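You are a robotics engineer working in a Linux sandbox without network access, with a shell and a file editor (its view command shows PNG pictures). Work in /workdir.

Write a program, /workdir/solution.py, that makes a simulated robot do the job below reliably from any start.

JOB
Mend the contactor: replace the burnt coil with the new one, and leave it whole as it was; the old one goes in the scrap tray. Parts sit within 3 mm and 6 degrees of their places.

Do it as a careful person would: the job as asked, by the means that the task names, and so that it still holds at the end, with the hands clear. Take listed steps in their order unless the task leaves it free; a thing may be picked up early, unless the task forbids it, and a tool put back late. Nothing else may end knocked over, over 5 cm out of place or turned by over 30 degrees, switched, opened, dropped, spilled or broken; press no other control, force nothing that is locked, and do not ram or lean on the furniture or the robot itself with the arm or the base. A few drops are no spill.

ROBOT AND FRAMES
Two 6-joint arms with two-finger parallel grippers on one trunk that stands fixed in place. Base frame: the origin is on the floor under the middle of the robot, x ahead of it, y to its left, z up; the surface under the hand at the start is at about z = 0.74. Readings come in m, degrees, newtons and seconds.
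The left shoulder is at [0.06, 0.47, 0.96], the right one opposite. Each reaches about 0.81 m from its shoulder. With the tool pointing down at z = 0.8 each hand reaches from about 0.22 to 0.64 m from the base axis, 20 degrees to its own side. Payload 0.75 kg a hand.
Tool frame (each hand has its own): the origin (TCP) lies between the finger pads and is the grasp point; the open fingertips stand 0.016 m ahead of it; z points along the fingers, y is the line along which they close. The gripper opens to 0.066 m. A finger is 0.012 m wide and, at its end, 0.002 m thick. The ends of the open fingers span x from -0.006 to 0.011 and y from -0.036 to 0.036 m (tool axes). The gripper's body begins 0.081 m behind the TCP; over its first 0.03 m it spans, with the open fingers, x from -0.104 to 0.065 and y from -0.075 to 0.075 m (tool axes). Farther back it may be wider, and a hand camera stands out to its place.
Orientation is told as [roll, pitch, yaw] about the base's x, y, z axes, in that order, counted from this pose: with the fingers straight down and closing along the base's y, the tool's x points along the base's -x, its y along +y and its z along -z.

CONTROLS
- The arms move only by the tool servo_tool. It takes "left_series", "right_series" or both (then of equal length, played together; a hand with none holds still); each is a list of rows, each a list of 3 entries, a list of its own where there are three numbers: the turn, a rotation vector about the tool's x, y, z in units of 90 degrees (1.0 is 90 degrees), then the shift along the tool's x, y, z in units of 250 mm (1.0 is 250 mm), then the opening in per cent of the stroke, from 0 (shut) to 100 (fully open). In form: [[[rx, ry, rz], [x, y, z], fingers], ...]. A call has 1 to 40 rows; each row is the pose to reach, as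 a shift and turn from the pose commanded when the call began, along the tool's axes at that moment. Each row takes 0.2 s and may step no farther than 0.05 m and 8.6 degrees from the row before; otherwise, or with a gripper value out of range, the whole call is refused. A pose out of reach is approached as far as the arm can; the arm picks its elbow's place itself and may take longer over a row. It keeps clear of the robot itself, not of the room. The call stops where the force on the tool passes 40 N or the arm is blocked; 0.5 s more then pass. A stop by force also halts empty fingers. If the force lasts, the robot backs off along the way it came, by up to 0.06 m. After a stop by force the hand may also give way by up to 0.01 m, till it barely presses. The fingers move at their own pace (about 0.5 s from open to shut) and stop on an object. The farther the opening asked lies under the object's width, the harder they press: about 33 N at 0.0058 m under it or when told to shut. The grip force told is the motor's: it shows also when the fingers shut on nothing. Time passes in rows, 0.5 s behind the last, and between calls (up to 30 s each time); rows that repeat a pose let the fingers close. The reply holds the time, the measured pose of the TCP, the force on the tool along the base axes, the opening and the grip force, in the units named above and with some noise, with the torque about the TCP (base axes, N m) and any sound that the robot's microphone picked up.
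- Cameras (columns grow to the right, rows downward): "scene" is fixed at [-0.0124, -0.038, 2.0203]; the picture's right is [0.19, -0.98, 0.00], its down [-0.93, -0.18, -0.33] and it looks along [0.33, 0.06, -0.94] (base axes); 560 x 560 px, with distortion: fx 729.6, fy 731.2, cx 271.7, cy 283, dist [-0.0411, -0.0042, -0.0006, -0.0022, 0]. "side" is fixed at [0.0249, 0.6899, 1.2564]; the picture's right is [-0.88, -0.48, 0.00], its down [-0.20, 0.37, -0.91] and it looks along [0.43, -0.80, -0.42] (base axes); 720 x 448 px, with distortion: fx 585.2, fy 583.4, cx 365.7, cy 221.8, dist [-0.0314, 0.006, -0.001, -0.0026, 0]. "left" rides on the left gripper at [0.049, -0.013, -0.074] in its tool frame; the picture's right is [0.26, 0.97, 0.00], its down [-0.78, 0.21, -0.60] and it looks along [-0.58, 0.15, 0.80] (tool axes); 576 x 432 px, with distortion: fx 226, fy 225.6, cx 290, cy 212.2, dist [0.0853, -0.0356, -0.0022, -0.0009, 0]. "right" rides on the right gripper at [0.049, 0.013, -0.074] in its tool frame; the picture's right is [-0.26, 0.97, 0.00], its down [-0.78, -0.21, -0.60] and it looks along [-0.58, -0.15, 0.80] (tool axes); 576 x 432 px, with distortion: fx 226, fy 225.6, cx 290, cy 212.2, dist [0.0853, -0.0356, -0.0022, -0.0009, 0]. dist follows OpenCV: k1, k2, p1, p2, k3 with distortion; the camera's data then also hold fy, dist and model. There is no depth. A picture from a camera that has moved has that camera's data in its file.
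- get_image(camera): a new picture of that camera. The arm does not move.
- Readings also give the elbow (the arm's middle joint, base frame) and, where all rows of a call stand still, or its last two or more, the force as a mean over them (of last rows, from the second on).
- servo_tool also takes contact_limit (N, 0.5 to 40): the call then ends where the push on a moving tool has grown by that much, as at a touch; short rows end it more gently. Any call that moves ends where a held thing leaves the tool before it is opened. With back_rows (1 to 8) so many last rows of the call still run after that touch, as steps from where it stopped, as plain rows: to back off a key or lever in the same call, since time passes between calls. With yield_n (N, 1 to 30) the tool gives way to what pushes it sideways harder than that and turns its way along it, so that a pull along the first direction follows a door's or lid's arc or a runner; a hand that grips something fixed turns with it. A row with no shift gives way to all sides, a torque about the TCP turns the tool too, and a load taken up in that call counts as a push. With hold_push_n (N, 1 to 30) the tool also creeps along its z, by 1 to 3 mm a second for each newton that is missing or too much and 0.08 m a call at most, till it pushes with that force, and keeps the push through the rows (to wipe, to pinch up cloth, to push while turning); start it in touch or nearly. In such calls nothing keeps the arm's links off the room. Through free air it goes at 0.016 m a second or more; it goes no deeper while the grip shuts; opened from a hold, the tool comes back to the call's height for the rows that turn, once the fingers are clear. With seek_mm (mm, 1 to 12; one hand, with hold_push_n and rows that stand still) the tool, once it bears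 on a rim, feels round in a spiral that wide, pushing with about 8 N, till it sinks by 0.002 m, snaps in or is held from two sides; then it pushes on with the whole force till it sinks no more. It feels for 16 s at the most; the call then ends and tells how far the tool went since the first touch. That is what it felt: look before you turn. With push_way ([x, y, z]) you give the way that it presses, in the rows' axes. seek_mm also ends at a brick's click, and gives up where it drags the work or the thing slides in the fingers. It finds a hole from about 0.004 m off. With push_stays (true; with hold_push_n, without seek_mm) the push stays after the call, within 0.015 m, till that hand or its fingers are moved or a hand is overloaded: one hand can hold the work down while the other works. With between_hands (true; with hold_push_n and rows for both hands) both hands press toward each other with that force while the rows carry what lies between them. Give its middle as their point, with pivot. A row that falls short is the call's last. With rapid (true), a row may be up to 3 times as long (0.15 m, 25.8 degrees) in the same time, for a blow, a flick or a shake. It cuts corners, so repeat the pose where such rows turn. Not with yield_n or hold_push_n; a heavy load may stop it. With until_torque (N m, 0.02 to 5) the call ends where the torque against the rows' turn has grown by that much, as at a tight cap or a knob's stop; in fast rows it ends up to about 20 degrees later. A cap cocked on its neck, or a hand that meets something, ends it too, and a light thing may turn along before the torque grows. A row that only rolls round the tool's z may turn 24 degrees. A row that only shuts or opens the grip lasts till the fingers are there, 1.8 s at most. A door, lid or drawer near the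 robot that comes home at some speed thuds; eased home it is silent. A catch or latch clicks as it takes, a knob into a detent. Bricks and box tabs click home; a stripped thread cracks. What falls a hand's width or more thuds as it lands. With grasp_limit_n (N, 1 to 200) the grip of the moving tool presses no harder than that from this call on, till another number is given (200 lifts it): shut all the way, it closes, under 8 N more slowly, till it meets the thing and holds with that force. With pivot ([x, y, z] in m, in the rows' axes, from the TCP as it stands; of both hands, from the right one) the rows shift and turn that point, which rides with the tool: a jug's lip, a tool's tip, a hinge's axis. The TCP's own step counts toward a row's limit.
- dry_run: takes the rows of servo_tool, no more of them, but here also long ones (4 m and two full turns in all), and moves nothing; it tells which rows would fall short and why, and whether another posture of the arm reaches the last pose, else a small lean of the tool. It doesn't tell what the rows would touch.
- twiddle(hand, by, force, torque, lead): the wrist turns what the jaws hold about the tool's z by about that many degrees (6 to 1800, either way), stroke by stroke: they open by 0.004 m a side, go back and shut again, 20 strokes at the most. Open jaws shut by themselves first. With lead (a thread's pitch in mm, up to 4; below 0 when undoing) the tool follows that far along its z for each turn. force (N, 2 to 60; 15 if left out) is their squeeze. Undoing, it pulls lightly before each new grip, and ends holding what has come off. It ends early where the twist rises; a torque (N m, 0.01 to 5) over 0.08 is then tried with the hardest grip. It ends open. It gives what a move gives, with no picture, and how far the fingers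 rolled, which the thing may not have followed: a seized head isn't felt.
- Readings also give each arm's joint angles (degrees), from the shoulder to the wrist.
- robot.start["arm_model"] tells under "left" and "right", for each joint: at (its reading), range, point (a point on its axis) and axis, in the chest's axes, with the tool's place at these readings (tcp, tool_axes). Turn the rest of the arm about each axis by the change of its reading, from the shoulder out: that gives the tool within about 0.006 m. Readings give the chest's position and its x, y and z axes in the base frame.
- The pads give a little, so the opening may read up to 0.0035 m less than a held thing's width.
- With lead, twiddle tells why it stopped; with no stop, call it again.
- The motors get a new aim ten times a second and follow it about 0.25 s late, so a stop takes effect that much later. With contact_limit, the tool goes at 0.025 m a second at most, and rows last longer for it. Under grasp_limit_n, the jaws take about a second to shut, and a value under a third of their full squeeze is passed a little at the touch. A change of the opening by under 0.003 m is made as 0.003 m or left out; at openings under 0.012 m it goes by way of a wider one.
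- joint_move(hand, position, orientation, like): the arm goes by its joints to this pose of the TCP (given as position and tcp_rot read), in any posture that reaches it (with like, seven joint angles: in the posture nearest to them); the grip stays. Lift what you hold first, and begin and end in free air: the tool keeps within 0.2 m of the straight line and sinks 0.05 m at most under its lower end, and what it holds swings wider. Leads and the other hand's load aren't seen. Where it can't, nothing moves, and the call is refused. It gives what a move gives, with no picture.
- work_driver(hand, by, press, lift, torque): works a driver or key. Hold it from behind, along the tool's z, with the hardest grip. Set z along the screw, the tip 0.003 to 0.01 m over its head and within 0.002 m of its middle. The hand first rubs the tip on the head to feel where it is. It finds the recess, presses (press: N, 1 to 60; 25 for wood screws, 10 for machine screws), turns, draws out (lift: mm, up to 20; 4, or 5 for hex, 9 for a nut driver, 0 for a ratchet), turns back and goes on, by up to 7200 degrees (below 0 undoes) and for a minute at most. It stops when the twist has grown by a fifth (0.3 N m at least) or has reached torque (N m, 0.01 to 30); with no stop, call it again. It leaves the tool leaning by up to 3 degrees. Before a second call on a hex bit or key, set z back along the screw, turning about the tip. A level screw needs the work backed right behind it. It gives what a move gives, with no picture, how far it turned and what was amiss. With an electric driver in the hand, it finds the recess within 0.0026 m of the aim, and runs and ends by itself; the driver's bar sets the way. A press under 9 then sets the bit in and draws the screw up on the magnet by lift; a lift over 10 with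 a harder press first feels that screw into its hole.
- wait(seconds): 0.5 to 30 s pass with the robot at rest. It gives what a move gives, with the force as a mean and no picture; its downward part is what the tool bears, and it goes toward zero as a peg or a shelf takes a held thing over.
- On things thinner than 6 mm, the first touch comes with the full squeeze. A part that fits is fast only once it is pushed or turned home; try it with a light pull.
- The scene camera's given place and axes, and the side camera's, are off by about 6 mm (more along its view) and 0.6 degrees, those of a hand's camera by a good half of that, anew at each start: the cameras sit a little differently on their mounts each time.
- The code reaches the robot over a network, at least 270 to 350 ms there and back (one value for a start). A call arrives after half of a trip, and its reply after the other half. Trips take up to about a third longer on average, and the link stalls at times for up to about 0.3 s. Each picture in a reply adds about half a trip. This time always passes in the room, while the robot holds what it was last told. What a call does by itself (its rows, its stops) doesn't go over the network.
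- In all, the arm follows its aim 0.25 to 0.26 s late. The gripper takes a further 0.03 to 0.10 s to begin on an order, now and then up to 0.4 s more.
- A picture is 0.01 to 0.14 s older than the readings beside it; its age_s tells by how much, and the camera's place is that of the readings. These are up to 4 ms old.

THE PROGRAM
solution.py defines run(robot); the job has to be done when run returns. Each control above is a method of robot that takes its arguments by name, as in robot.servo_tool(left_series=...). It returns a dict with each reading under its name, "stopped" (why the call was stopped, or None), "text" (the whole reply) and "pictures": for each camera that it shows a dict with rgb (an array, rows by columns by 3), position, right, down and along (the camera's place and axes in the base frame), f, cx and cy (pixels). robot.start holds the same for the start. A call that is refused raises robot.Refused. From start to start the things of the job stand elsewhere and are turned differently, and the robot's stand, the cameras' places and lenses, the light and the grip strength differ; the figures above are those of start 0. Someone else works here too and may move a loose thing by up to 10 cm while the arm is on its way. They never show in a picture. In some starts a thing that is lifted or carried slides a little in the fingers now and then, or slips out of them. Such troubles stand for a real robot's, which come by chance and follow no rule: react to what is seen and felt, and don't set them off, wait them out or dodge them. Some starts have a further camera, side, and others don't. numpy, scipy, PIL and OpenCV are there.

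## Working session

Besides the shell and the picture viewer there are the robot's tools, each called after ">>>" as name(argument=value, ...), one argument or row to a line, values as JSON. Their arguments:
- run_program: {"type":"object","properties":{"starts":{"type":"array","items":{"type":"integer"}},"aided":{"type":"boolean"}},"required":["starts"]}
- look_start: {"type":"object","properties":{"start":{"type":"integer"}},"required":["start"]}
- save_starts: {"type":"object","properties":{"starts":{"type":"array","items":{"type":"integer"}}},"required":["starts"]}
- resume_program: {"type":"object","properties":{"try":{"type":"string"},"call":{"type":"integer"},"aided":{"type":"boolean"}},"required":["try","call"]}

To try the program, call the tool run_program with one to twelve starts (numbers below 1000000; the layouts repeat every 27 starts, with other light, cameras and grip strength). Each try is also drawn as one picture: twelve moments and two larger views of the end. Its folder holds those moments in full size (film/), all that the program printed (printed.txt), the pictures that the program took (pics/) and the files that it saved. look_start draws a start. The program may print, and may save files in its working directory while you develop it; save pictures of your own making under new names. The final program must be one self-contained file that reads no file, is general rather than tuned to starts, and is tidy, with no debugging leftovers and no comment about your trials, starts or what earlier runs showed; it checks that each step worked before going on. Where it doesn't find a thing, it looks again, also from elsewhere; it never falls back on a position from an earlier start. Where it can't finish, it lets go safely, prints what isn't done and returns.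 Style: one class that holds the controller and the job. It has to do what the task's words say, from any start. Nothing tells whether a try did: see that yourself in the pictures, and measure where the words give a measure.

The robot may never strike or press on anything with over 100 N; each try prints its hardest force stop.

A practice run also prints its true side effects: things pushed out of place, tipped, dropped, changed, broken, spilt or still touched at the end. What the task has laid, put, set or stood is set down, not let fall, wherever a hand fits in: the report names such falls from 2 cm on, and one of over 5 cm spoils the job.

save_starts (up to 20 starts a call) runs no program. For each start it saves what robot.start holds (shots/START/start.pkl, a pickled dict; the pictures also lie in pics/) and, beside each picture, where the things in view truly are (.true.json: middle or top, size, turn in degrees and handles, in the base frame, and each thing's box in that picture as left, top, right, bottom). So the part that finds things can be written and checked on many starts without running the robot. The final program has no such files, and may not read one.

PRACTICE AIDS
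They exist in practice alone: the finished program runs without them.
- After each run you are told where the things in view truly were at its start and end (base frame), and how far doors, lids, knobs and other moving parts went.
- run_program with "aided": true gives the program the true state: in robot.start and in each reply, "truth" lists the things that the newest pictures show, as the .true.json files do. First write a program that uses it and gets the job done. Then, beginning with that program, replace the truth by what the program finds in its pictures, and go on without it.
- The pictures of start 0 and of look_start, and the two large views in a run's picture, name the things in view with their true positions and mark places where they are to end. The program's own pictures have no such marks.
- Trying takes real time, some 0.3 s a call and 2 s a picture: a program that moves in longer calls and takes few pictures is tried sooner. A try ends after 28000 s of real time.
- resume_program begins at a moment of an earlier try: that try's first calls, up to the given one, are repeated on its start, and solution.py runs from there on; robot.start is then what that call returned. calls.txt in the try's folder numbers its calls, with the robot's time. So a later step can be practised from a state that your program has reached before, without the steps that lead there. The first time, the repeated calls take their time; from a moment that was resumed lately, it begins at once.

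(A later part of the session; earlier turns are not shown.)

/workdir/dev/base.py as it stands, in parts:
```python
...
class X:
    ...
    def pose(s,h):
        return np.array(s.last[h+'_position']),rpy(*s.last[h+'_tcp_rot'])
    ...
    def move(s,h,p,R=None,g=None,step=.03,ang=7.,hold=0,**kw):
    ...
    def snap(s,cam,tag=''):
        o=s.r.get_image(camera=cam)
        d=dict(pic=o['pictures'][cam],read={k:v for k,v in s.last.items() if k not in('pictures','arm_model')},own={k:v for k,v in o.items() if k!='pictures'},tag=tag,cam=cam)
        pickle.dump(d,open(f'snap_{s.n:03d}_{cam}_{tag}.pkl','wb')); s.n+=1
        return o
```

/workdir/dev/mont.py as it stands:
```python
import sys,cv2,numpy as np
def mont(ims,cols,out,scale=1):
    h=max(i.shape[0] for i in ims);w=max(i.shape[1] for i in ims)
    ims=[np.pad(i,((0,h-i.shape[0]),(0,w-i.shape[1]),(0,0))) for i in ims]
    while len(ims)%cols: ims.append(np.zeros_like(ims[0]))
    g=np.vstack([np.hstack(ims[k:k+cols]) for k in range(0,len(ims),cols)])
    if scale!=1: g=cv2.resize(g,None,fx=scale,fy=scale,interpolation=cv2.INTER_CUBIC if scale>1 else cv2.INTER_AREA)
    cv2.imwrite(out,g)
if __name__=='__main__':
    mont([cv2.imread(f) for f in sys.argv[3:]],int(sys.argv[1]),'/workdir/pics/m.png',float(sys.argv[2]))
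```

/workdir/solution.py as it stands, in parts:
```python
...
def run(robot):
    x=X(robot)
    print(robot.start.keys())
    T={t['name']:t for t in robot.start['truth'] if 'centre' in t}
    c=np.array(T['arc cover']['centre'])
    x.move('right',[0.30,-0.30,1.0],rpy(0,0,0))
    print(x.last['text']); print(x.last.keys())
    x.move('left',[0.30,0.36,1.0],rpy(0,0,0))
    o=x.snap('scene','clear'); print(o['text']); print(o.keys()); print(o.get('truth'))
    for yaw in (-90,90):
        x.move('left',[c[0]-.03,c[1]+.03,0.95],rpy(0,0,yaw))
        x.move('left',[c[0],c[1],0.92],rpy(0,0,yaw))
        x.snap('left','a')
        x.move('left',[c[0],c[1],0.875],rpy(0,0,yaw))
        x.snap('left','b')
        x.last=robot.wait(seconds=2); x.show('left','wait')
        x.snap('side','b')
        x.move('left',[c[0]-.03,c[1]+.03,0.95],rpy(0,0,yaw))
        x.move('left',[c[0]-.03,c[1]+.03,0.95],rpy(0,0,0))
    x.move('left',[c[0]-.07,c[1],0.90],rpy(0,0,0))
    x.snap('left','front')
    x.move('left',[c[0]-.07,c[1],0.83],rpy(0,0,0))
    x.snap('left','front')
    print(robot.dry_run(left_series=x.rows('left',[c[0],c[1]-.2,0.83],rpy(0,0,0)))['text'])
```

View /workdir/pics/m.png

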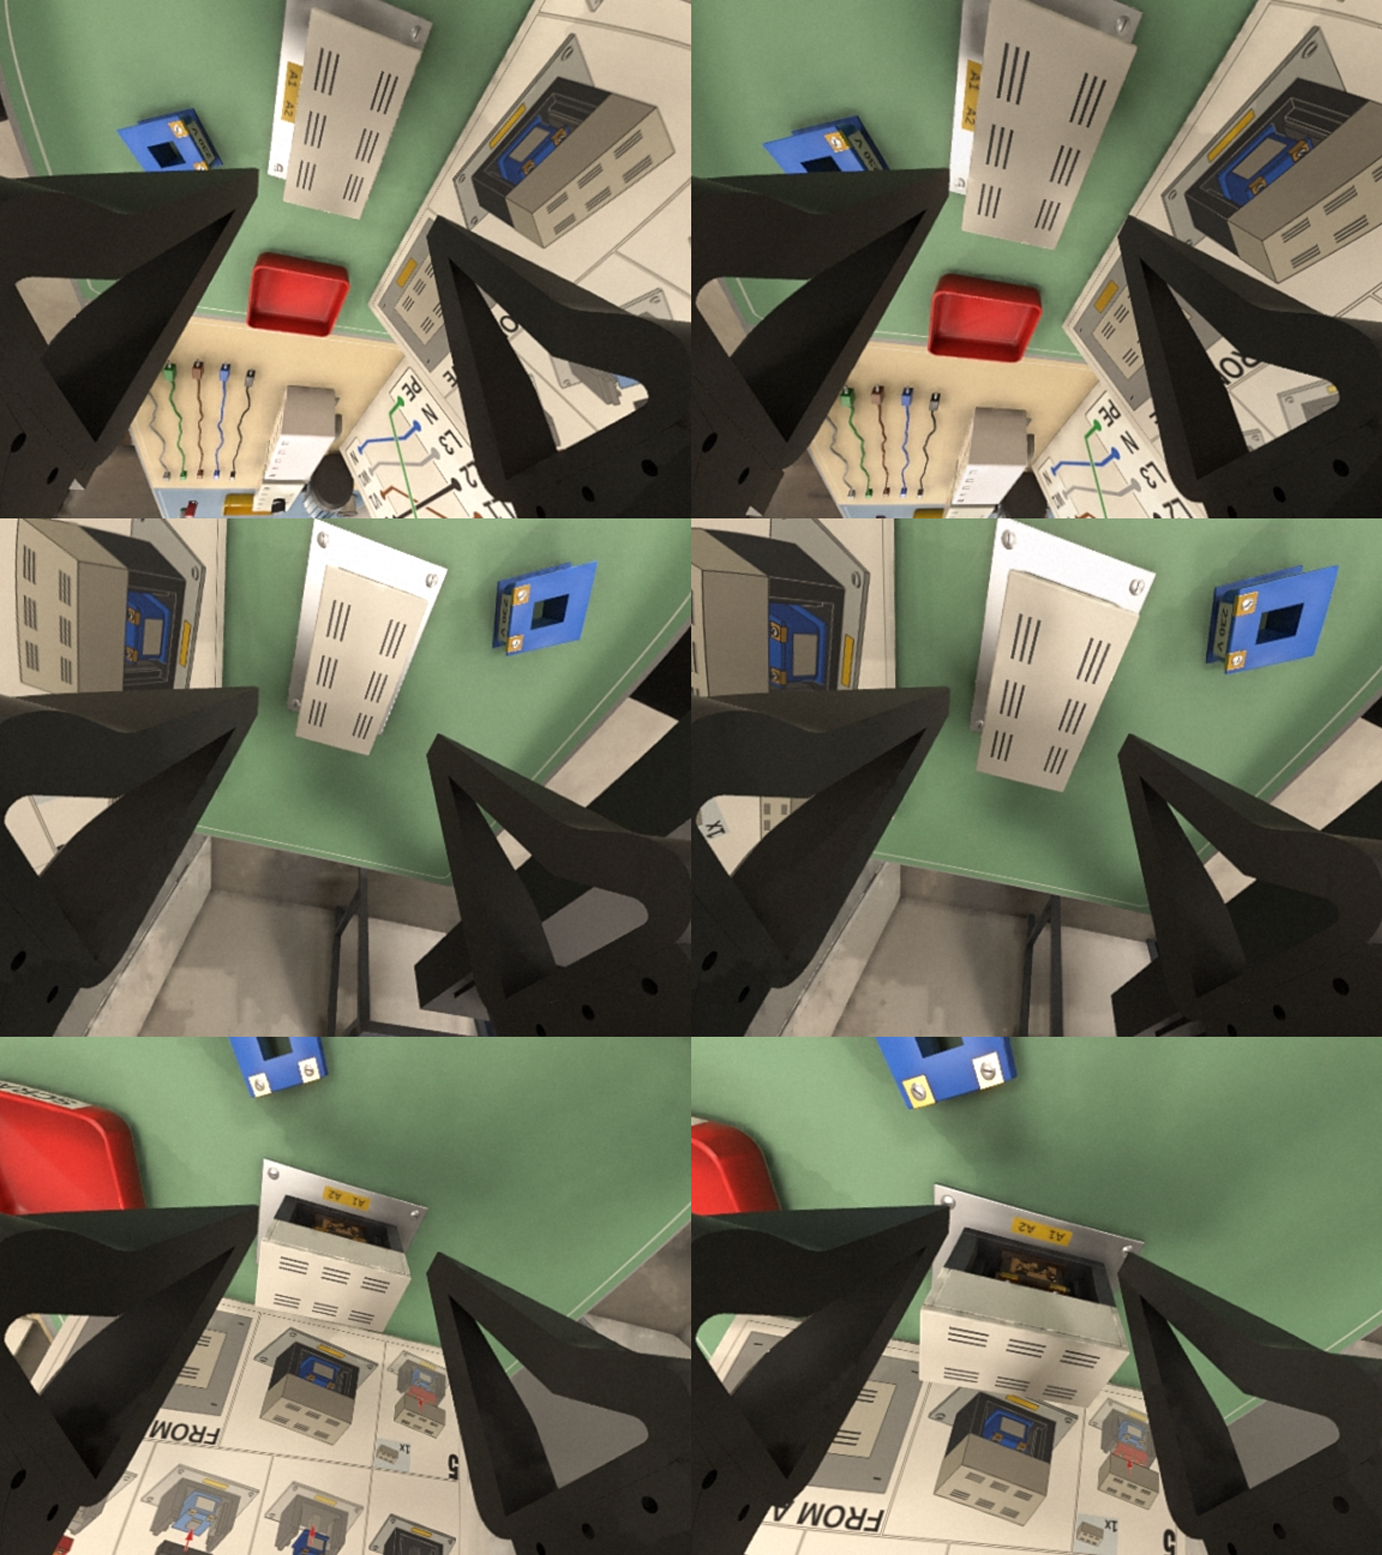

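```bash
cd /workdir && cat > dev/geo.py <<'EOF'
import numpy as np, cv2, pickle, glob, json
from scipy.spatial.transform import Rotation as Rot
from scipy.optimize import least_squares
R0=np.diag([-1.,1,-1])
def rpy(r,p,y): return Rot.from_euler('xyz',[r,p,y],degrees=True).as_matrix()@R0
def T(R=np.eye(3),p=(0,0,0)):
    M=np.eye(4);M[:3,:3]=R;M[:3,3]=p;return M
def inv(M): return T(M[:3,:3].T,-M[:3,:3].T@M[:3,3])
def ap(M,P): return np.asarray(P,float)@M[:3,:3].T+M[:3,3]
def Rz(a): return Rot.from_euler('z',a,degrees=True).as_matrix()
def ex(v): return T(Rot.from_rotvec(v[:3]).as_matrix(),v[3:6])
def lg(M): return np.r_[Rot.from_matrix(M[:3,:3]).as_rotvec(),M[:3,3]]
def campose(p):
    R=np.array([p['right'],p['down'],p['along']],float).T
    u,_,vt=np.linalg.svd(R); return T(u@vt,p['position'])
def proj(p,Pc):
    Pc=np.asarray(Pc,float);z=np.maximum(Pc[...,2],1e-4);x=Pc[...,0]/z;y=Pc[...,1]/z
    k1,k2,p1,p2,k3=p['dist'];r=np.minimum(x*x+y*y,3.0);s=1+r*(k1+r*(k2+r*k3))
    return np.stack([p['f']*(x*s+2*p1*x*y+p2*(r+2*x*x))+p['cx'],p['fy']*(y*s+p1*(r+2*y*y)+2*p2*x*y)+p['cy']],-1)
def Kmat(p): return np.array([[p['f'],0,p['cx']],[0,p['fy'],p['cy']],[0,0,1.]])
def rays(p,uv):
    uv=np.asarray(uv,float).reshape(-1,1,2)
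    n=cv2.undistortPointsIter(uv,Kmat(p),np.array(p['dist'],float),None,None,(3,40,1e-7)).reshape(-1,2)
    return np.c_[n,np.ones(len(n))]
def onplane(p,C,uv,z):
    d=rays(p,uv)@C[:3,:3].T; return C[:3,3]+d*((z-C[2,3])/d[:,2])[:,None]
def load(run,i): return pickle.load(open(glob.glob(f'/workdir/runs/{run}*/snap_{i:03d}*')[0],'rb'))
def tcp(d,h='left'): return T(rpy(*d['read'][h+'_tcp_rot']),d['read'][h+'_position'])
def zoom(rgb,x0,y0,x1,y1,s,gamma=1,grid=20):
    im=rgb[y0:y1,x0:x1,::-1].astype(float)/255
    im=cv2.resize((im**gamma*255).astype(np.uint8),None,fx=s,fy=s,interpolation=cv2.INTER_CUBIC)
    if grid:
        for x in range((x0//grid+1)*grid,x1,grid):
            X=int((x-x0+.5)*s); cv2.line(im,(X,0),(X,8),(0,255,255),1); cv2.putText(im,str(x),(X-12,20),0,.38,(0,255,255),1)
            for y in range((y0//grid+1)*grid,y1,grid): cv2.circle(im,(X,int((y-y0+.5)*s)),1,(0,255,255),-1)
        for y in range((y0//grid+1)*grid,y1,grid):
            Y=int((y-y0+.5)*s); cv2.line(im,(0,Y),(8,Y),(0,255,255),1); cv2.putText(im,str(y),(10,Y+4),0,.38,(0,255,255),1)
    return im
def ortho(p,C,z,x0,x1,y0,y1,res=.00025):
    """top view: rows = -x, cols = -y"""
    xs=np.arange(x1,x0,-res);ys=np.arange(y1,y0,-res)
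    Y,X=np.meshgrid(ys,xs);P=np.stack([X,Y,np.full_like(X,z)],-1)
    uv=proj(p,ap(inv(C),P)).astype(np.float32)
    return cv2.remap(p['rgb'][...,::-1].copy(),uv[...,0],uv[...,1],cv2.INTER_CUBIC)
EOF
cat > dev/t1.py <<'EOF'
from geo import *
obs={1:[(258,6),(352,41),(300,183),(237,167)],2:[(246,None),(371,39),(304,207),(226,193)],4:[(273,40),(358,67),(307,198),(247,182)],5:[(266,44),(374,80),(309,228),(237,211)]}
for i in (1,4,5):
    d=load('003',i);p=d['pic'];C=campose(p)
    print(i,np.round(onplane(p,C,obs[i],.825),4).tolist())
    uv=np.array(obs[i],float)
    P=np.array([[-.028,.05,0],[.028,.05,0],[.028,-.05,0],[-.028,-.05,0]])*(1 if i<3 else -1)+[.45,.095,.825]
    r=least_squares(lambda v:(proj(p,ap(inv(C@ex(v)),P))-uv).ravel(),np.zeros(6))
    Ct=C@ex(r.x); E=Ct@inv(C); t=tcp(d); tt=E@t
    print('  res',np.round(r.fun,1),'rot',np.round(np.degrees(lg(E)[:3]),1),'dtcp',np.round((tt-t)[:3,3]*1000,1))
EOF
cd dev && python3 t1.py
```

```text
1 [[0.4173, 0.1527, 0.825], [0.4736, 0.1526, 0.825], [0.4716, 0.0537, 0.825], [0.4174, 0.0543, 0.825]]
  res [-0.1 -0.2 -0.2  0.3  0.8  0.  -0.4 -0.2] rot [-2.2  0.5  0.3] dtcp [ 5.9 -3.7  1.1]
4 [[0.4722, 0.0511, 0.825], [0.418, 0.0506, 0.825], [0.4196, 0.1517, 0.825], [0.4743, 0.1495, 0.825]]
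  res [-0.2 -1.2 -0.8  1.3  1.3  0.3  0.2 -0.3] rot [-3.1 -3.3  0.7] dtcp [-1.6 -0.6  3.8]
5 [[0.474, 0.0504, 0.825], [0.4196, 0.0508, 0.825], [0.4213, 0.1508, 0.825], [0.4763, 0.1491, 0.825]]
  res [-0.1 -0.9 -0.5  1.   0.9  0.   0.1 -0.1] rot [-1.6 -0.8  1.1] dtcp [ 1.9 -4.   2.8]
```

```bash
cd /workdir && cat >> dev/base.py <<'EOF'
def T(R=np.eye(3),p=(0,0,0)):
    M=np.eye(4);M[:3,:3]=R;M[:3,3]=p;return M
class Kin:
    def __init__(s,start,h):
        m=start['arm_model'][h];u=[0,1,3,4,5,6];s.u=u
        c=np.array(start['chest position'])
        s.at=np.radians(m['at'])[u];s.ax=np.array(m['axis'])[u];s.ax/=np.linalg.norm(s.ax,axis=1)[:,None]
        s.pt=np.array(m['point'])[u]+c
        a,_,b=np.linalg.svd(np.array(m['tool_axes']).T)
        s.M=T(a@b,np.array(m['tcp'])+c)
    def fk(s,q,jac=False):
        M=np.eye(4);A=[];P=[]
        for a,p,d in zip(s.ax,s.pt,q-s.at):
            A.append(M[:3,:3]@a);P.append(M[:3,:3]@p+M[:3,3])
            R=Rot.from_rotvec(a*d).as_matrix();M=M@T(R,p-R@p)
        M=M@s.M
        if not jac: return M
        A=np.array(A);return M,np.vstack([np.cross(A,M[:3,3]-np.array(P)).T,A.T])
    def ik(s,G,q):
        q=np.array(q,float)
        for i in range(60):
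            M,J=s.fk(q,True)
            e=np.r_[G[:3,3]-M[:3,3],Rot.from_matrix(G[:3,:3]@M[:3,:3].T).as_rotvec()]
            if np.abs(e).max()<1e-7:break
            d=np.linalg.solve(J.T@J+1e-6*np.eye(6),J.T@e);q+=d*min(1,.3/np.abs(d).max())
        return q
EOF
cat dev/base.py > solution.py && cat >> solution.py <<'EOF'
def run(robot):
    x=X(robot);K=Kin(robot.start,'left')
    np.set_printoptions(suppress=True,linewidth=200,precision=2)
    Tr={t['name']:t for t in robot.start['truth'] if 'centre' in t}
    c=np.array(Tr['arc cover']['centre'])
    x.show=lambda h,t:None
    x.move('right',[0.30,-0.30,1.0],rpy(0,0,0))
    x.move('left',[c[0]-.03,c[1]+.03,0.95],rpy(0,0,-90))
    x.move('left',[c[0],c[1],0.875],rpy(0,0,-90))
    def qr():
        p,R=x.pose('left');return K.ik(T(R,p),np.radians(x.last['left_joint angles'])[K.u])
    def qc():
        p,R=x.cmd['left'];return K.ik(T(R,p),np.radians(x.last['left_joint angles'])[K.u])
    def rep(tag):
        print(tag,'t',x.last['time'],'cmd',np.degrees(qc()-q0),'read',np.degrees(qr()-q0),'diff',np.degrees(qr()-qc()),np.array(x.last['left_joint angles'])[K.u]-np.degrees(qr()),x.last['left_wrist_force'])
    q0=qc();rep('0')
    def goq(d,**k):
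        M=K.fk(q0+np.radians(d));x.move('left',M[:3,3],M[:3,:3],**k);rep('q')
    for a in list(np.arange(0,-3.1,-.5))+list(np.arange(-2.5,3.1,.5))+list(np.arange(2.5,-.1,-.5)):
        goq(a*np.array([.5,1,-1,1,1,1]))
    for k in range(3):
        x.last=robot.wait(seconds=2);rep('w')
    for a in (-4,0,-4,0):
        goq(a*np.array([.5,1,-1,1,1,1]))
        for k in range(3):
            x.last=robot.wait(seconds=.5);rep('w')
    for a in (-4,0,-4,0):
        goq(a*np.array([.5,1,-1,1,1,1]),step=.005)
    x.snap('left','end')
EOF
```

```text
(no output)
```

>>> run_program(
  starts=[4],
  aided=true,
)

```text
start 4: the program ran to its end; ended at 73 s after 52 calls; force stops 0; side effects: none; picture: runs/004_start4/film.png
truly, at the start (base frame, m): new coil middle [0.329, 0.031, 0.755], turned 119.0 degrees; arc cover middle [0.45, 0.095, 0.809], turned -90.0 degrees; burnt coil middle [0.45, 0.095, 0.767], turned -90.0 degrees; scrap tray top [0.455, -0.12, 0.744], turned -90.0 degrees; scrap tray middle [0.455, -0.12, 0.755], turned -90.0 degrees; brown plug middle [0.335, -0.321, 0.746], turned -90.0 degrees; blue plug middle [0.375, -0.321, 0.746], turned -90.0 degrees; green plug middle [0.295, -0.333, 0.746], turned -90.0 degrees; leaflet middle [0.654, 0.085, 0.873], turned -92.0 degrees; black plug middle [0.415, -0.333, 0.746], turned -90.0 degrees; grey plug middle [0.255, -0.345, 0.746], turned -90.0 degrees
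truly, at the end (base frame, m): new coil middle [0.329, 0.031, 0.755], turned 119.0 degrees; arc cover middle [0.45, 0.095, 0.809], turned -90.0 degrees; burnt coil middle [0.45, 0.095, 0.767], turned -90.0 degrees; scrap tray top [0.455, -0.12, 0.744], turned -90.0 degrees; leaflet middle [0.654, 0.085, 0.873], turned -92.0 degrees; scrap tray middle [0.455, -0.12, 0.755], turned -90.0 degrees; green plug middle [0.295, -0.333, 0.746], turned -90.0 degrees; brown plug middle [0.335, -0.321, 0.746], turned -90.0 degrees; grey plug middle [0.255, -0.345, 0.746], turned -90.0 degrees; blue plug middle [0.375, -0.321, 0.746], turned -90.0 degrees; black plug middle [0.415, -0.333, 0.746], turned -90.0 degrees
 -0.57 -0.29 -0.23] diff [-0.15 -0.49  0.35 -0.57 -0.29 -0.23] [-0.05 -0.01  0.05  0.   -0.03 -0.13] [-13.3, 15.5, -1.6]
w t 51.8 cmd [-0. -0.  0. -0. -0.  0.] read [-0.14 -0.45  0.24 -0.57 -0.23 -0.22] diff [-0.14 -0.45  0.24 -0.57 -0.23 -0.22] [-0.06 -0.06  0.15  0.   -0.09 -0.14] [-13.3, 13.1, -1.0]
q t 53.1 cmd [-2. -4.  4. -4. -4. -4.] read [-1.84 -1.85  3.16 -3.92 -3.36 -3.6 ] diff [ 0.16  2.15 -0.84  0.08  0.64  0.4 ] [-0.06 -0.06  0.13 -0.05 -0.06  0.05] [20.0, -18.3, -0.6]
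w t 54.4 cmd [-2. -4.  4. -4. -4. -4.] read [-1.86 -2.13  3.65 -4.13 -3.67 -3.76] diff [ 0.14  1.87 -0.35 -0.13  0.33  0.24] [-0.04  0.02 -0.05  0.06  0.05  0.  ] [19.2, -17.2, -1.2]
w t 55.7 cmd [-2. -4.  4. -4. -4. -4.] read [-1.87 -2.16  3.66 -4.13 -3.65 -3.77] diff [ 0.13  1.84 -0.34 -0.13  0.35  0.23] [-0.03 -0.05  0.04 -0.04  0.04  0.01] [17.3, -16.2, -2.4]
w t 57.0 cmd [-2. -4.  4. -4. -4. -4.] read [-1.88 -2.18  3.67 -4.13 -3.64 -3.78] diff [ 0.12  1.82 -0.33 -0.13  0.36  0.22] [-0.02 -0.02  0.03 -0.04  0.02  0.02] [16.8, -15.0, -2.1]
q t 58.2 cmd [-0. -0.  0.  0. -0. -0.] read [-0.1  -0.66  0.62 -0.57 -0.39 -0.07] diff [-0.1  -0.66  0.62 -0.57 -0.39 -0.07] [-0.   -0.05  0.08  0.   -0.03 -0.08] [-17.5, 17.7, -1.6]
w t 59.6 cmd [-0. -0.  0.  0. -0. -0.] read [-0.12 -0.62  0.56 -0.42 -0.37 -0.13] diff [-0.12 -0.62  0.56 -0.42 -0.37 -0.13] [ 0.02  0.01  0.03 -0.04 -0.04  0.07] [-17.2, 16.9, -2.2]
w t 60.9 cmd [-0. -0.  0.  0. -0. -0.] read [-0.11 -0.57  0.46 -0.42 -0.31 -0.12] diff [-0.11 -0.57  0.46 -0.42 -0.31 -0.12] [ 0.01 -0.03  0.14 -0.04 -0.1   0.06] [-14.4, 14.6, -0.9]
w t 62.2 cmd [-0. -0.  0.  0. -0. -0.] read [-0.1  -0.56  0.41 -0.42 -0.29 -0.11] diff [-0.1  -0.56  0.41 -0.42 -0.29 -0.11] [ 0.   -0.04  0.08 -0.04 -0.03  0.05] [-12.2, 12.9, -1.1]
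q t 64.6 cmd [-2. -4.  4. -4. -4. -4.] read [-1.9  -1.73  3.07 -4.08 -3.26 -3.64] diff [ 0.1   2.27 -0.93 -0.08  0.74  0.36] [ 0.   -0.08  0.13  0.01 -0.06 -0.02] [17.0, -16.9, -1.5]
q t 67.1 cmd [ 0. -0.  0. -0. -0. -0.] read [-0.16 -0.39  0.18 -0.36 -0.01 -0.38] diff [-0.16 -0.39  0.18 -0.36 -0.01 -0.38] [-0.04 -0.01  0.01 -0.01 -0.01  0.03] [-17.1, 17.8, -1.7]
q t 69.5 cmd [-2. -4.  4. -4. -4. -4.] read [-1.86 -1.89  3.28 -3.92 -3.44 -3.72] diff [ 0.14  2.11 -0.72  0.08  0.56  0.28] [-0.03 -0.02  0.12 -0.05 -0.07 -0.03] [20.1, -19.1, -2.0]
q t 71.9 cmd [ 0. -0.  0. -0. -0.  0.] read [-0.18 -0.13 -0.23 -0.36  0.28 -0.2 ] diff [-0.18 -0.13 -0.23 -0.36  0.28 -0.2 ] [-0.02 -0.08  0.13 -0.01 -0.1   0.05] [-17.2, 16.4, -1.6]
```

```bash
cd /workdir && cat runs/004*/printed.txt | sed 's/  */ /g; s/cmd \[[^]]*\] read/read/'
```

```text
0 t 7.2 read [-0.03 -0.65 0.59 -0.29 0.34 0.23] diff [-0.03 -0.65 0.59 -0.29 0.34 0.23] [-0.06 -0.06 0. 0.03 0.05 -0.08] [-15.9, 14.3, -0.5]
q t 8.2 read [-0.03 -0.43 0.29 -0.29 0.28 0.23] diff [-0.03 -0.43 0.29 -0.29 0.28 0.23] [-0.07 -0.08 0.11 0.03 0. -0.08] [-16.2, 14.6, 0.4]
q t 9.2 read [-0.06 -0.35 0.18 -0.58 0.01 -0.24] diff [ 0.19 0.15 -0.32 -0.08 0.51 0.26] [-0.04 -0.16 0.21 0.01 -0.13 -0.01] [-5.0, 3.9, 2.4]
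q t 10.2 read [-0.44 -0.38 0.24 -0.93 -0.24 -0.85] diff [ 0.06 0.62 -0.76 0.07 0.76 0.15] [-0.06 -0.03 0.16 -0.04 -0.07 -0.01] [7.0, -6.7, 3.2]
q t 11.2 read [-0.67 -0.41 0.54 -1.35 -0.69 -1.48] diff [ 0.08 1.09 -0.96 0.15 0.81 0.02] [-0.03 0.01 0.05 -0.01 -0.03 0.03] [10.9, -10.8, 1.9]
q t 12.3 read [-0.77 -0.44 1.33 -2.15 -1.58 -1.89] diff [ 0.23 1.56 -0.67 -0.15 0.42 0.11] [-0.03 -0.07 0.06 -0.02 -0.04 0.03] [16.3, -14.6, 0.2]
q t 13.3 read [-1.07 -0.5 1.79 -2.52 -1.93 -1.99] diff [ 0.18 2. -0.71 -0.02 0.57 0.51] [-0.03 -0.01 0.01 0.05 0.01 -0.07] [19.5, -19.4, -1.9]
q t 14.3 read [-1.33 -0.89 2.27 -3.13 -2.59 -2.59] diff [ 0.17 2.11 -0.73 -0.13 0.41 0.41] [ 0.03 -0.02 0.12 -0.03 -0.02 0.03] [19.3, -19.2, -0.5]
q t 15.3 read [-1.28 -0.98 2.35 -2.84 -2.56 -2.61] diff [-0.03 1.52 -0.15 -0.34 -0.06 -0.11] [-0.02 -0.03 0.05 -0.03 -0.06 0.05] [1.2, 0.4, -5.4]
q t 16.4 read [-0.95 -1. 2.12 -2.72 -1.99 -1.93] diff [ 0.05 1. 0.12 -0.72 0.01 0.07] [-0.05 -0.01 0.07 0.06 -0.03 -0.03] [-8.2, 8.1, -5.4]
q t 17.4 read [-0.75 -0.97 1.59 -2.14 -1.57 -1.47] diff [ 0. 0.53 0.09 -0.64 -0.07 0.03] [-0.05 -0.03 0.1 -0.03 -0.05 0.01] [-10.3, 10.2, -3.4]
q t 18.4 read [-0.64 -1.02 1.22 -1.27 -1.11 -1.16] diff [-0.14 -0.02 0.22 -0.27 -0.11 -0.16] [-0.06 0.01 -0.03 0. 0.09 0. ] [-13.3, 13.5, -3.5]
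q t 19.4 read [-0.28 -0.86 0.61 -0.99 -0.63 -0.37] diff [-0.03 -0.36 0.11 -0.49 -0.13 0.13] [-0.02 -0.05 0.09 -0.08 -0.09 0.01] [-17.0, 18.0, -2.0]
q t 20.6 read [-0.08 -0.21 -0.2 -0.43 0.26 -0.09] diff [-0.08 -0.21 -0.2 -0.43 0.26 -0.09] [-0.02 -0.1 0.1 -0.04 -0.08 0.04] [-11.0, 10.9, -0.1]
q t 21.6 read [ 0.11 0.4 -0.88 0.07 0.83 0.2 ] diff [-0.14 -0.1 -0.38 -0.43 0.33 -0.3 ] [-0.01 -0.01 0.08 0.07 -0.05 -0.05] [-18.1, 18.2, -2.0]
q t 22.6 read [ 0.39 0.81 -1.18 0.65 1.29 0.76] diff [-0.11 -0.19 -0.18 -0.35 0.29 -0.24] [ 0.01 -0.02 0.18 -0.01 -0.11 -0.02] [-17.6, 18.9, -1.8]
q t 23.7 read [ 0.75 1.06 -1.29 0.88 1.35 1.47] diff [-0. -0.44 0.21 -0.62 -0.15 -0.03] [-0.04 -0.07 0.09 0.06 0.03 -0.03] [-15.6, 16.6, -1.1]
q t 24.8 read [ 1.03 1.45 -1.77 1.33 1.85 2.07] diff [ 0.03 -0.55 0.23 -0.67 -0.15 0.07] [-0.03 -0.06 0.16 -0.1 -0.07 0.07] [-10.5, 10.2, 1.8]
q t 25.8 read [ 1.11 2.16 -2.38 1.94 2.43 2.55] diff [-0.14 -0.34 0.12 -0.56 -0.07 0.05] [-0.01 -0.07 0.17 0.09 -0.15 -0.11] [-17.1, 18.5, -2.1]
q t 26.8 read [ 1.36 2.64 -2.93 2.54 3.04 2.7 ] diff [-0.14 -0.36 0.07 -0.46 0.04 -0.3 ] [ 0.04 -0.05 0.03 -0. 0.04 -0.05] [-17.0, 19.1, -1.3]
q t 27.8 read [ 1.38 2.75 -3.1 2.47 3.18 2.74] diff [ 0.13 0.25 -0.6 -0.03 0.68 0.24] [-0.08 -0.06 0.1 0.06 -0.09 -0.1 ] [-16.3, 14.2, -1.8]
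q t 28.9 read [ 1.1 2.74 -2.94 1.92 2.72 2.05] diff [ 0.1 0.74 -0.94 -0.08 0.72 0.05] [ 0. -0.04 0.14 0.01 -0.13 -0. ] [9.7, -10.0, 3.7]
q t 30.0 read [ 0.89 2.73 -2.52 1.41 2.1 1.92] diff [ 0.14 1.23 -1.02 -0.09 0.6 0.42] [ 0.01 -0.04 0.11 -0.08 -0.02 0.02] [13.0, -12.5, 1.3]
q t 31.0 read [ 0.72 2.66 -1.97 0.67 1.79 1.4 ] diff [ 0.22 1.66 -0.97 -0.33 0.79 0.4 ] [-0.01 0.04 0.07 -0.03 -0. 0.04] [16.6, -17.3, 0.6]
q t 32.0 read [ 0.44 2.56 -1.07 0.28 0.78 0.8 ] diff [ 0.19 2.06 -0.57 -0.22 0.28 0.3 ] [-0.04 -0.07 0.17 0.06 -0.09 -0.05] [19.3, -19.5, -2.8]
q t 33.1 read [ 0.12 2.25 -0.98 -0.04 0.71 0.04] diff [ 0.12 2.25 -0.98 -0.04 0.71 0.04] [-0.01 -0.05 0.17 0.07 -0.13 0. ] [15.9, -16.4, -3.2]
w t 35.9 read [ 0.08 2.09 -0.86 -0.04 0.61 0. ] diff [ 0.08 2.09 -0.86 -0.04 0.61 0. ] [ 0.02 0.01 0.06 -0.03 -0.03 0.04] [12.5, -11.5, -3.0]
w t 38.7 read [ 0.03 2.1 -0.97 -0.04 0.7 -0.04] diff [ 0.03 2.1 -0.97 -0.04 0.7 -0.04] [-0.03 -0.11 0.16 -0.03 -0.12 0.09] [11.0, -11.0, -3.2]
w t 41.5 read [ 0.02 1.91 -0.77 -0.04 0.56 -0.06] diff [ 0.02 1.91 -0.77 -0.04 0.56 -0.06] [-0.02 -0.02 0.07 -0.03 0.02 0.1 ] [8.9, -10.4, -3.2]
q t 42.7 read [-1.84 -1.89 3.02 -4.07 -3.06 -3.69] diff [ 0.16 2.11 -0.98 -0.07 0.94 0.31] [-0.06 -0.02 0.07 0. -0.06 0.03] [20.3, -18.6, -0.9]
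w t 44.0 read [-1.86 -1.88 3.01 -4.15 -2.99 -3.7 ] diff [ 0.14 2.12 -0.99 -0.15 1.01 0.3 ] [-0.04 -0.03 0.18 -0.02 -0.12 -0.06] [18.8, -18.0, 0.1]
w t 45.4 read [-1.89 -2. 3.26 -4.14 -3.26 -3.71] diff [ 0.11 2. -0.74 -0.14 0.74 0.29] [-0.01 -0. -0.06 -0.03 0.14 -0.04] [17.6, -16.0, -1.8]
w t 46.7 read [-1.9 -2.03 3.27 -4.14 -3.24 -3.72] diff [ 0.1 1.97 -0.73 -0.14 0.76 0.28] [ 0. 0.02 0.03 -0.03 0.03 -0.03] [15.8, -13.9, -1.6]
q t 47.9 read [-0.22 -0.68 0.63 -0.57 -0.39 -0.4 ] diff [-0.22 -0.68 0.63 -0.57 -0.39 -0.4 ] [ 0.02 -0.03 0.16 0. -0.13 0.05] [-17.1, 17.2, -1.5]
w t 49.2 read [-0.16 -0.53 0.41 -0.57 -0.32 -0.24] diff [-0.16 -0.53 0.41 -0.57 -0.32 -0.24] [-0.04 -0.08 0.08 0. -0.1 -0.12] [-16.9, 16.6, -1.7]
w t 50.5 read [-0.15 -0.49 0.35 -0.57 -0.29 -0.23] diff [-0.15 -0.49 0.35 -0.57 -0.29 -0.23] [-0.05 -0.01 0.05 0. -0.03 -0.13] [-13.3, 15.5, -1.6]
w t 51.8 read [-0.14 -0.45 0.24 -0.57 -0.23 -0.22] diff [-0.14 -0.45 0.24 -0.57 -0.23 -0.22] [-0.06 -0.06 0.15 0. -0.09 -0.14] [-13.3, 13.1, -1.0]
q t 53.1 read [-1.84 -1.85 3.16 -3.92 -3.36 -3.6 ] diff [ 0.16 2.15 -0.84 0.08 0.64 0.4 ] [-0.06 -0.06 0.13 -0.05 -0.06 0.05] [20.0, -18.3, -0.6]
w t 54.4 read [-1.86 -2.13 3.65 -4.13 -3.67 -3.76] diff [ 0.14 1.87 -0.35 -0.13 0.33 0.24] [-0.04 0.02 -0.05 0.06 0.05 0. ] [19.2, -17.2, -1.2]
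w t 55.7 read [-1.87 -2.16 3.66 -4.13 -3.65 -3.77] diff [ 0.13 1.84 -0.34 -0.13 0.35 0.23] [-0.03 -0.05 0.04 -0.04 0.04 0.01] [17.3, -16.2, -2.4]
w t 57.0 read [-1.88 -2.18 3.67 -4.13 -3.64 -3.78] diff [ 0.12 1.82 -0.33 -0.13 0.36 0.22] [-0.02 -0.02 0.03 -0.04 0.02 0.02] [16.8, -15.0, -2.1]
q t 58.2 read [-0.1 -0.66 0.62 -0.57 -0.39 -0.07] diff [-0.1 -0.66 0.62 -0.57 -0.39 -0.07] [-0. -0.05 0.08 0. -0.03 -0.08] [-17.5, 17.7, -1.6]
w t 59.6 read [-0.12 -0.62 0.56 -0.42 -0.37 -0.13] diff [-0.12 -0.62 0.56 -0.42 -0.37 -0.13] [ 0.02 0.01 0.03 -0.04 -0.04 0.07] [-17.2, 16.9, -2.2]
w t 60.9 read [-0.11 -0.57 0.46 -0.42 -0.31 -0.12] diff [-0.11 -0.57 0.46 -0.42 -0.31 -0.12] [ 0.01 -0.03 0.14 -0.04 -0.1 0.06] [-14.4, 14.6, -0.9]
w t 62.2 read [-0.1 -0.56 0.41 -0.42 -0.29 -0.11] diff [-0.1 -0.56 0.41 -0.42 -0.29 -0.11] [ 0. -0.04 0.08 -0.04 -0.03 0.05] [-12.2, 12.9, -1.1]
q t 64.6 read [-1.9 -1.73 3.07 -4.08 -3.26 -3.64] diff [ 0.1 2.27 -0.93 -0.08 0.74 0.36] [ 0. -0.08 0.13 0.01 -0.06 -0.02] [17.0, -16.9, -1.5]
q t 67.1 read [-0.16 -0.39 0.18 -0.36 -0.01 -0.38] diff [-0.16 -0.39 0.18 -0.36 -0.01 -0.38] [-0.04 -0.01 0.01 -0.01 -0.01 0.03] [-17.1, 17.8, -1.7]
q t 69.5 read [-1.86 -1.89 3.28 -3.92 -3.44 -3.72] diff [ 0.14 2.11 -0.72 0.08 0.56 0.28] [-0.03 -0.02 0.12 -0.05 -0.07 -0.03] [20.1, -19.1, -2.0]
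q t 71.9 read [-0.18 -0.13 -0.23 -0.36 0.28 -0.2 ] diff [-0.18 -0.13 -0.23 -0.36 0.28 -0.2 ] [-0.02 -0.08 0.13 -0.01 -0.1 0.05] [-17.2, 16.4, -1.6]
```

```bash
cd /workdir/dev && cat > t2.py <<'EOF'
from geo import *
from mont import mont
ims=[]
for i,b in ((4,(225,0,385,210)),(8,(190,110,400,320)),(2,(200,0,380,215))):
    d=load('003',i);ims.append(zoom(d['pic']['rgb'],*b,3.2 if 0 else 3))
mont(ims,3,'/workdir/pics/m.png')
EOF
python3 t2.py
```

```text
(no output)
```

View /workdir/pics/m.png

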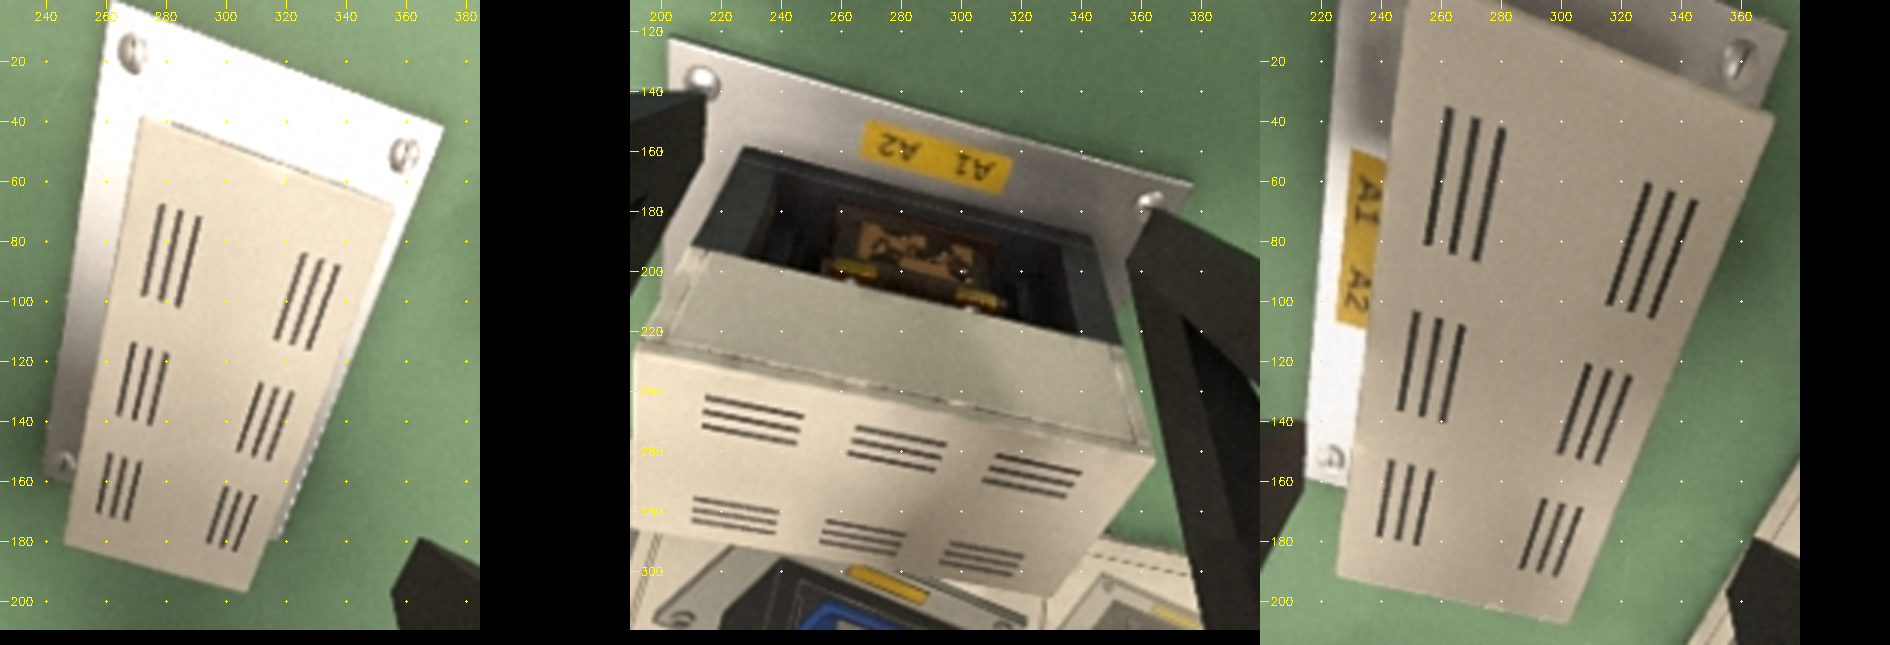

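```bash
cd /workdir/dev && cat > t3.py <<'EOF'
from geo import *
np.set_printoptions(suppress=True,precision=1,linewidth=150)
def px(x,y,o): return (o[0]+(x-o[2])/3-.5,o[1]+y/3-.5)
A=(225,0,0);B=(190,110,630);Cc=(200,0,1260)
cov={4:{(1,-1):px(141,115,A),(-1,-1):px(394,207,A),(-1,1):px(247,593,A),(1,1):px(63,542,A)},
     8:{(-1,-1):px(634,346,B),(-1,1):px(1155,460,B),(1,1):px(1052,598,B)},
     2:{(1,1):px(1776,117,Cc),(1,-1):px(1568,624,Cc),(-1,-1):px(1337,575,Cc)}}
oth={4:{'p+-':px(110,-2,A),'p--':px(444,127,A),'p++':px(42,474,A),'p-+':px(279,541,A),'s1':px(162,205,A),'s2':px(178,307,A)},
     8:{'p--':px(668,38,B),'p-+':px(1194,184,B),'l--':px(868,120,B),'l+-':px(860,156,B),'l-+':px(1014,159,B),'l++':px(1004,194,B),'b--':px(745,146,B),'b-+':px(1092,238,B),'c--':px(692,246,B),'c-+':px(1122,347,B)},
     2:{'p++':px(1789,31,Cc),'p--':px(1304,479,Cc),'l-+':px(1351,149,Cc),'l--':px(1335,320,Cc)}}
for i in cov:
    d=load('003',i);p=d['pic'];C=campose(p);C[:3,3]-=[.45,.095,.74]
    P=np.array([[.028*a,.05*b,.085] for a,b in cov[i]]);uv=np.array(list(cov[i].values()))
    r=least_squares(lambda v:np.r_[(proj(p,ap(inv(C@ex(v)),P))-uv).ravel(),v[:3]*5,v[3:]*30],np.zeros(6));Ct=C@ex(r.x)
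    print(i,r.fun[:-6],np.degrees(r.x[:3]))
    for k,v in oth[i].items():
        z={'p':.003,'l':.003,'b':.003,'s':.085,'c':.055}[k[0]]
        print('  ',k,onplane(p,Ct,[v],z)[0]*1000)
    if i==4: cv2.imwrite('/workdir/pics/m.png',ortho(p,Ct,.085,-.03,.03,-.055,.055,.0001))
EOF
python3 t3.py
```

```text
4 [ 0.   0.   0.1 -0.1 -0.3 -0.1  0.2  0.2] [ 2.5 -1.  -2.3]
   p+- [ 51.5 -72.8   3. ]
   p-- [-49.5 -72.4   3. ]
   p++ [50.8 67.7  3. ]
   p-+ [-49.4  67.1   3. ]
   s1 [ 20.2 -36.7  85. ]
   s2 [ 11.8 -18.8  85. ]
8 [ 0.  0.  0. -0. -0.  0.] [-1.8 -2.3 -1.6]
   p-- [-49.7 -72.3   3. ]
   p-+ [-49.6  68.1   3. ]
   l-- [-43.3 -21.2   3. ]
   l+- [-32.6 -21.4   3. ]
   l-+ [-43.5  19.1   3. ]
   l++ [-32.6  19.9   3. ]
   b-- [-26.5 -52.    3. ]
   b-+ [-26.   49.1   3. ]
   c-- [-29.5 -49.7  55. ]
   c-+ [-30.   47.6  55. ]
2 [-0.   0.1  0.4 -0.  -0.3 -0.1] [-3.4  0.3 -0.2]
   p++ [48.  65.3  3. ]
   p-- [-52.3 -75.9   3. ]
   l-+ [-45.4  17.4   3. ]
   l-- [-46.3 -23.    3. ]
```

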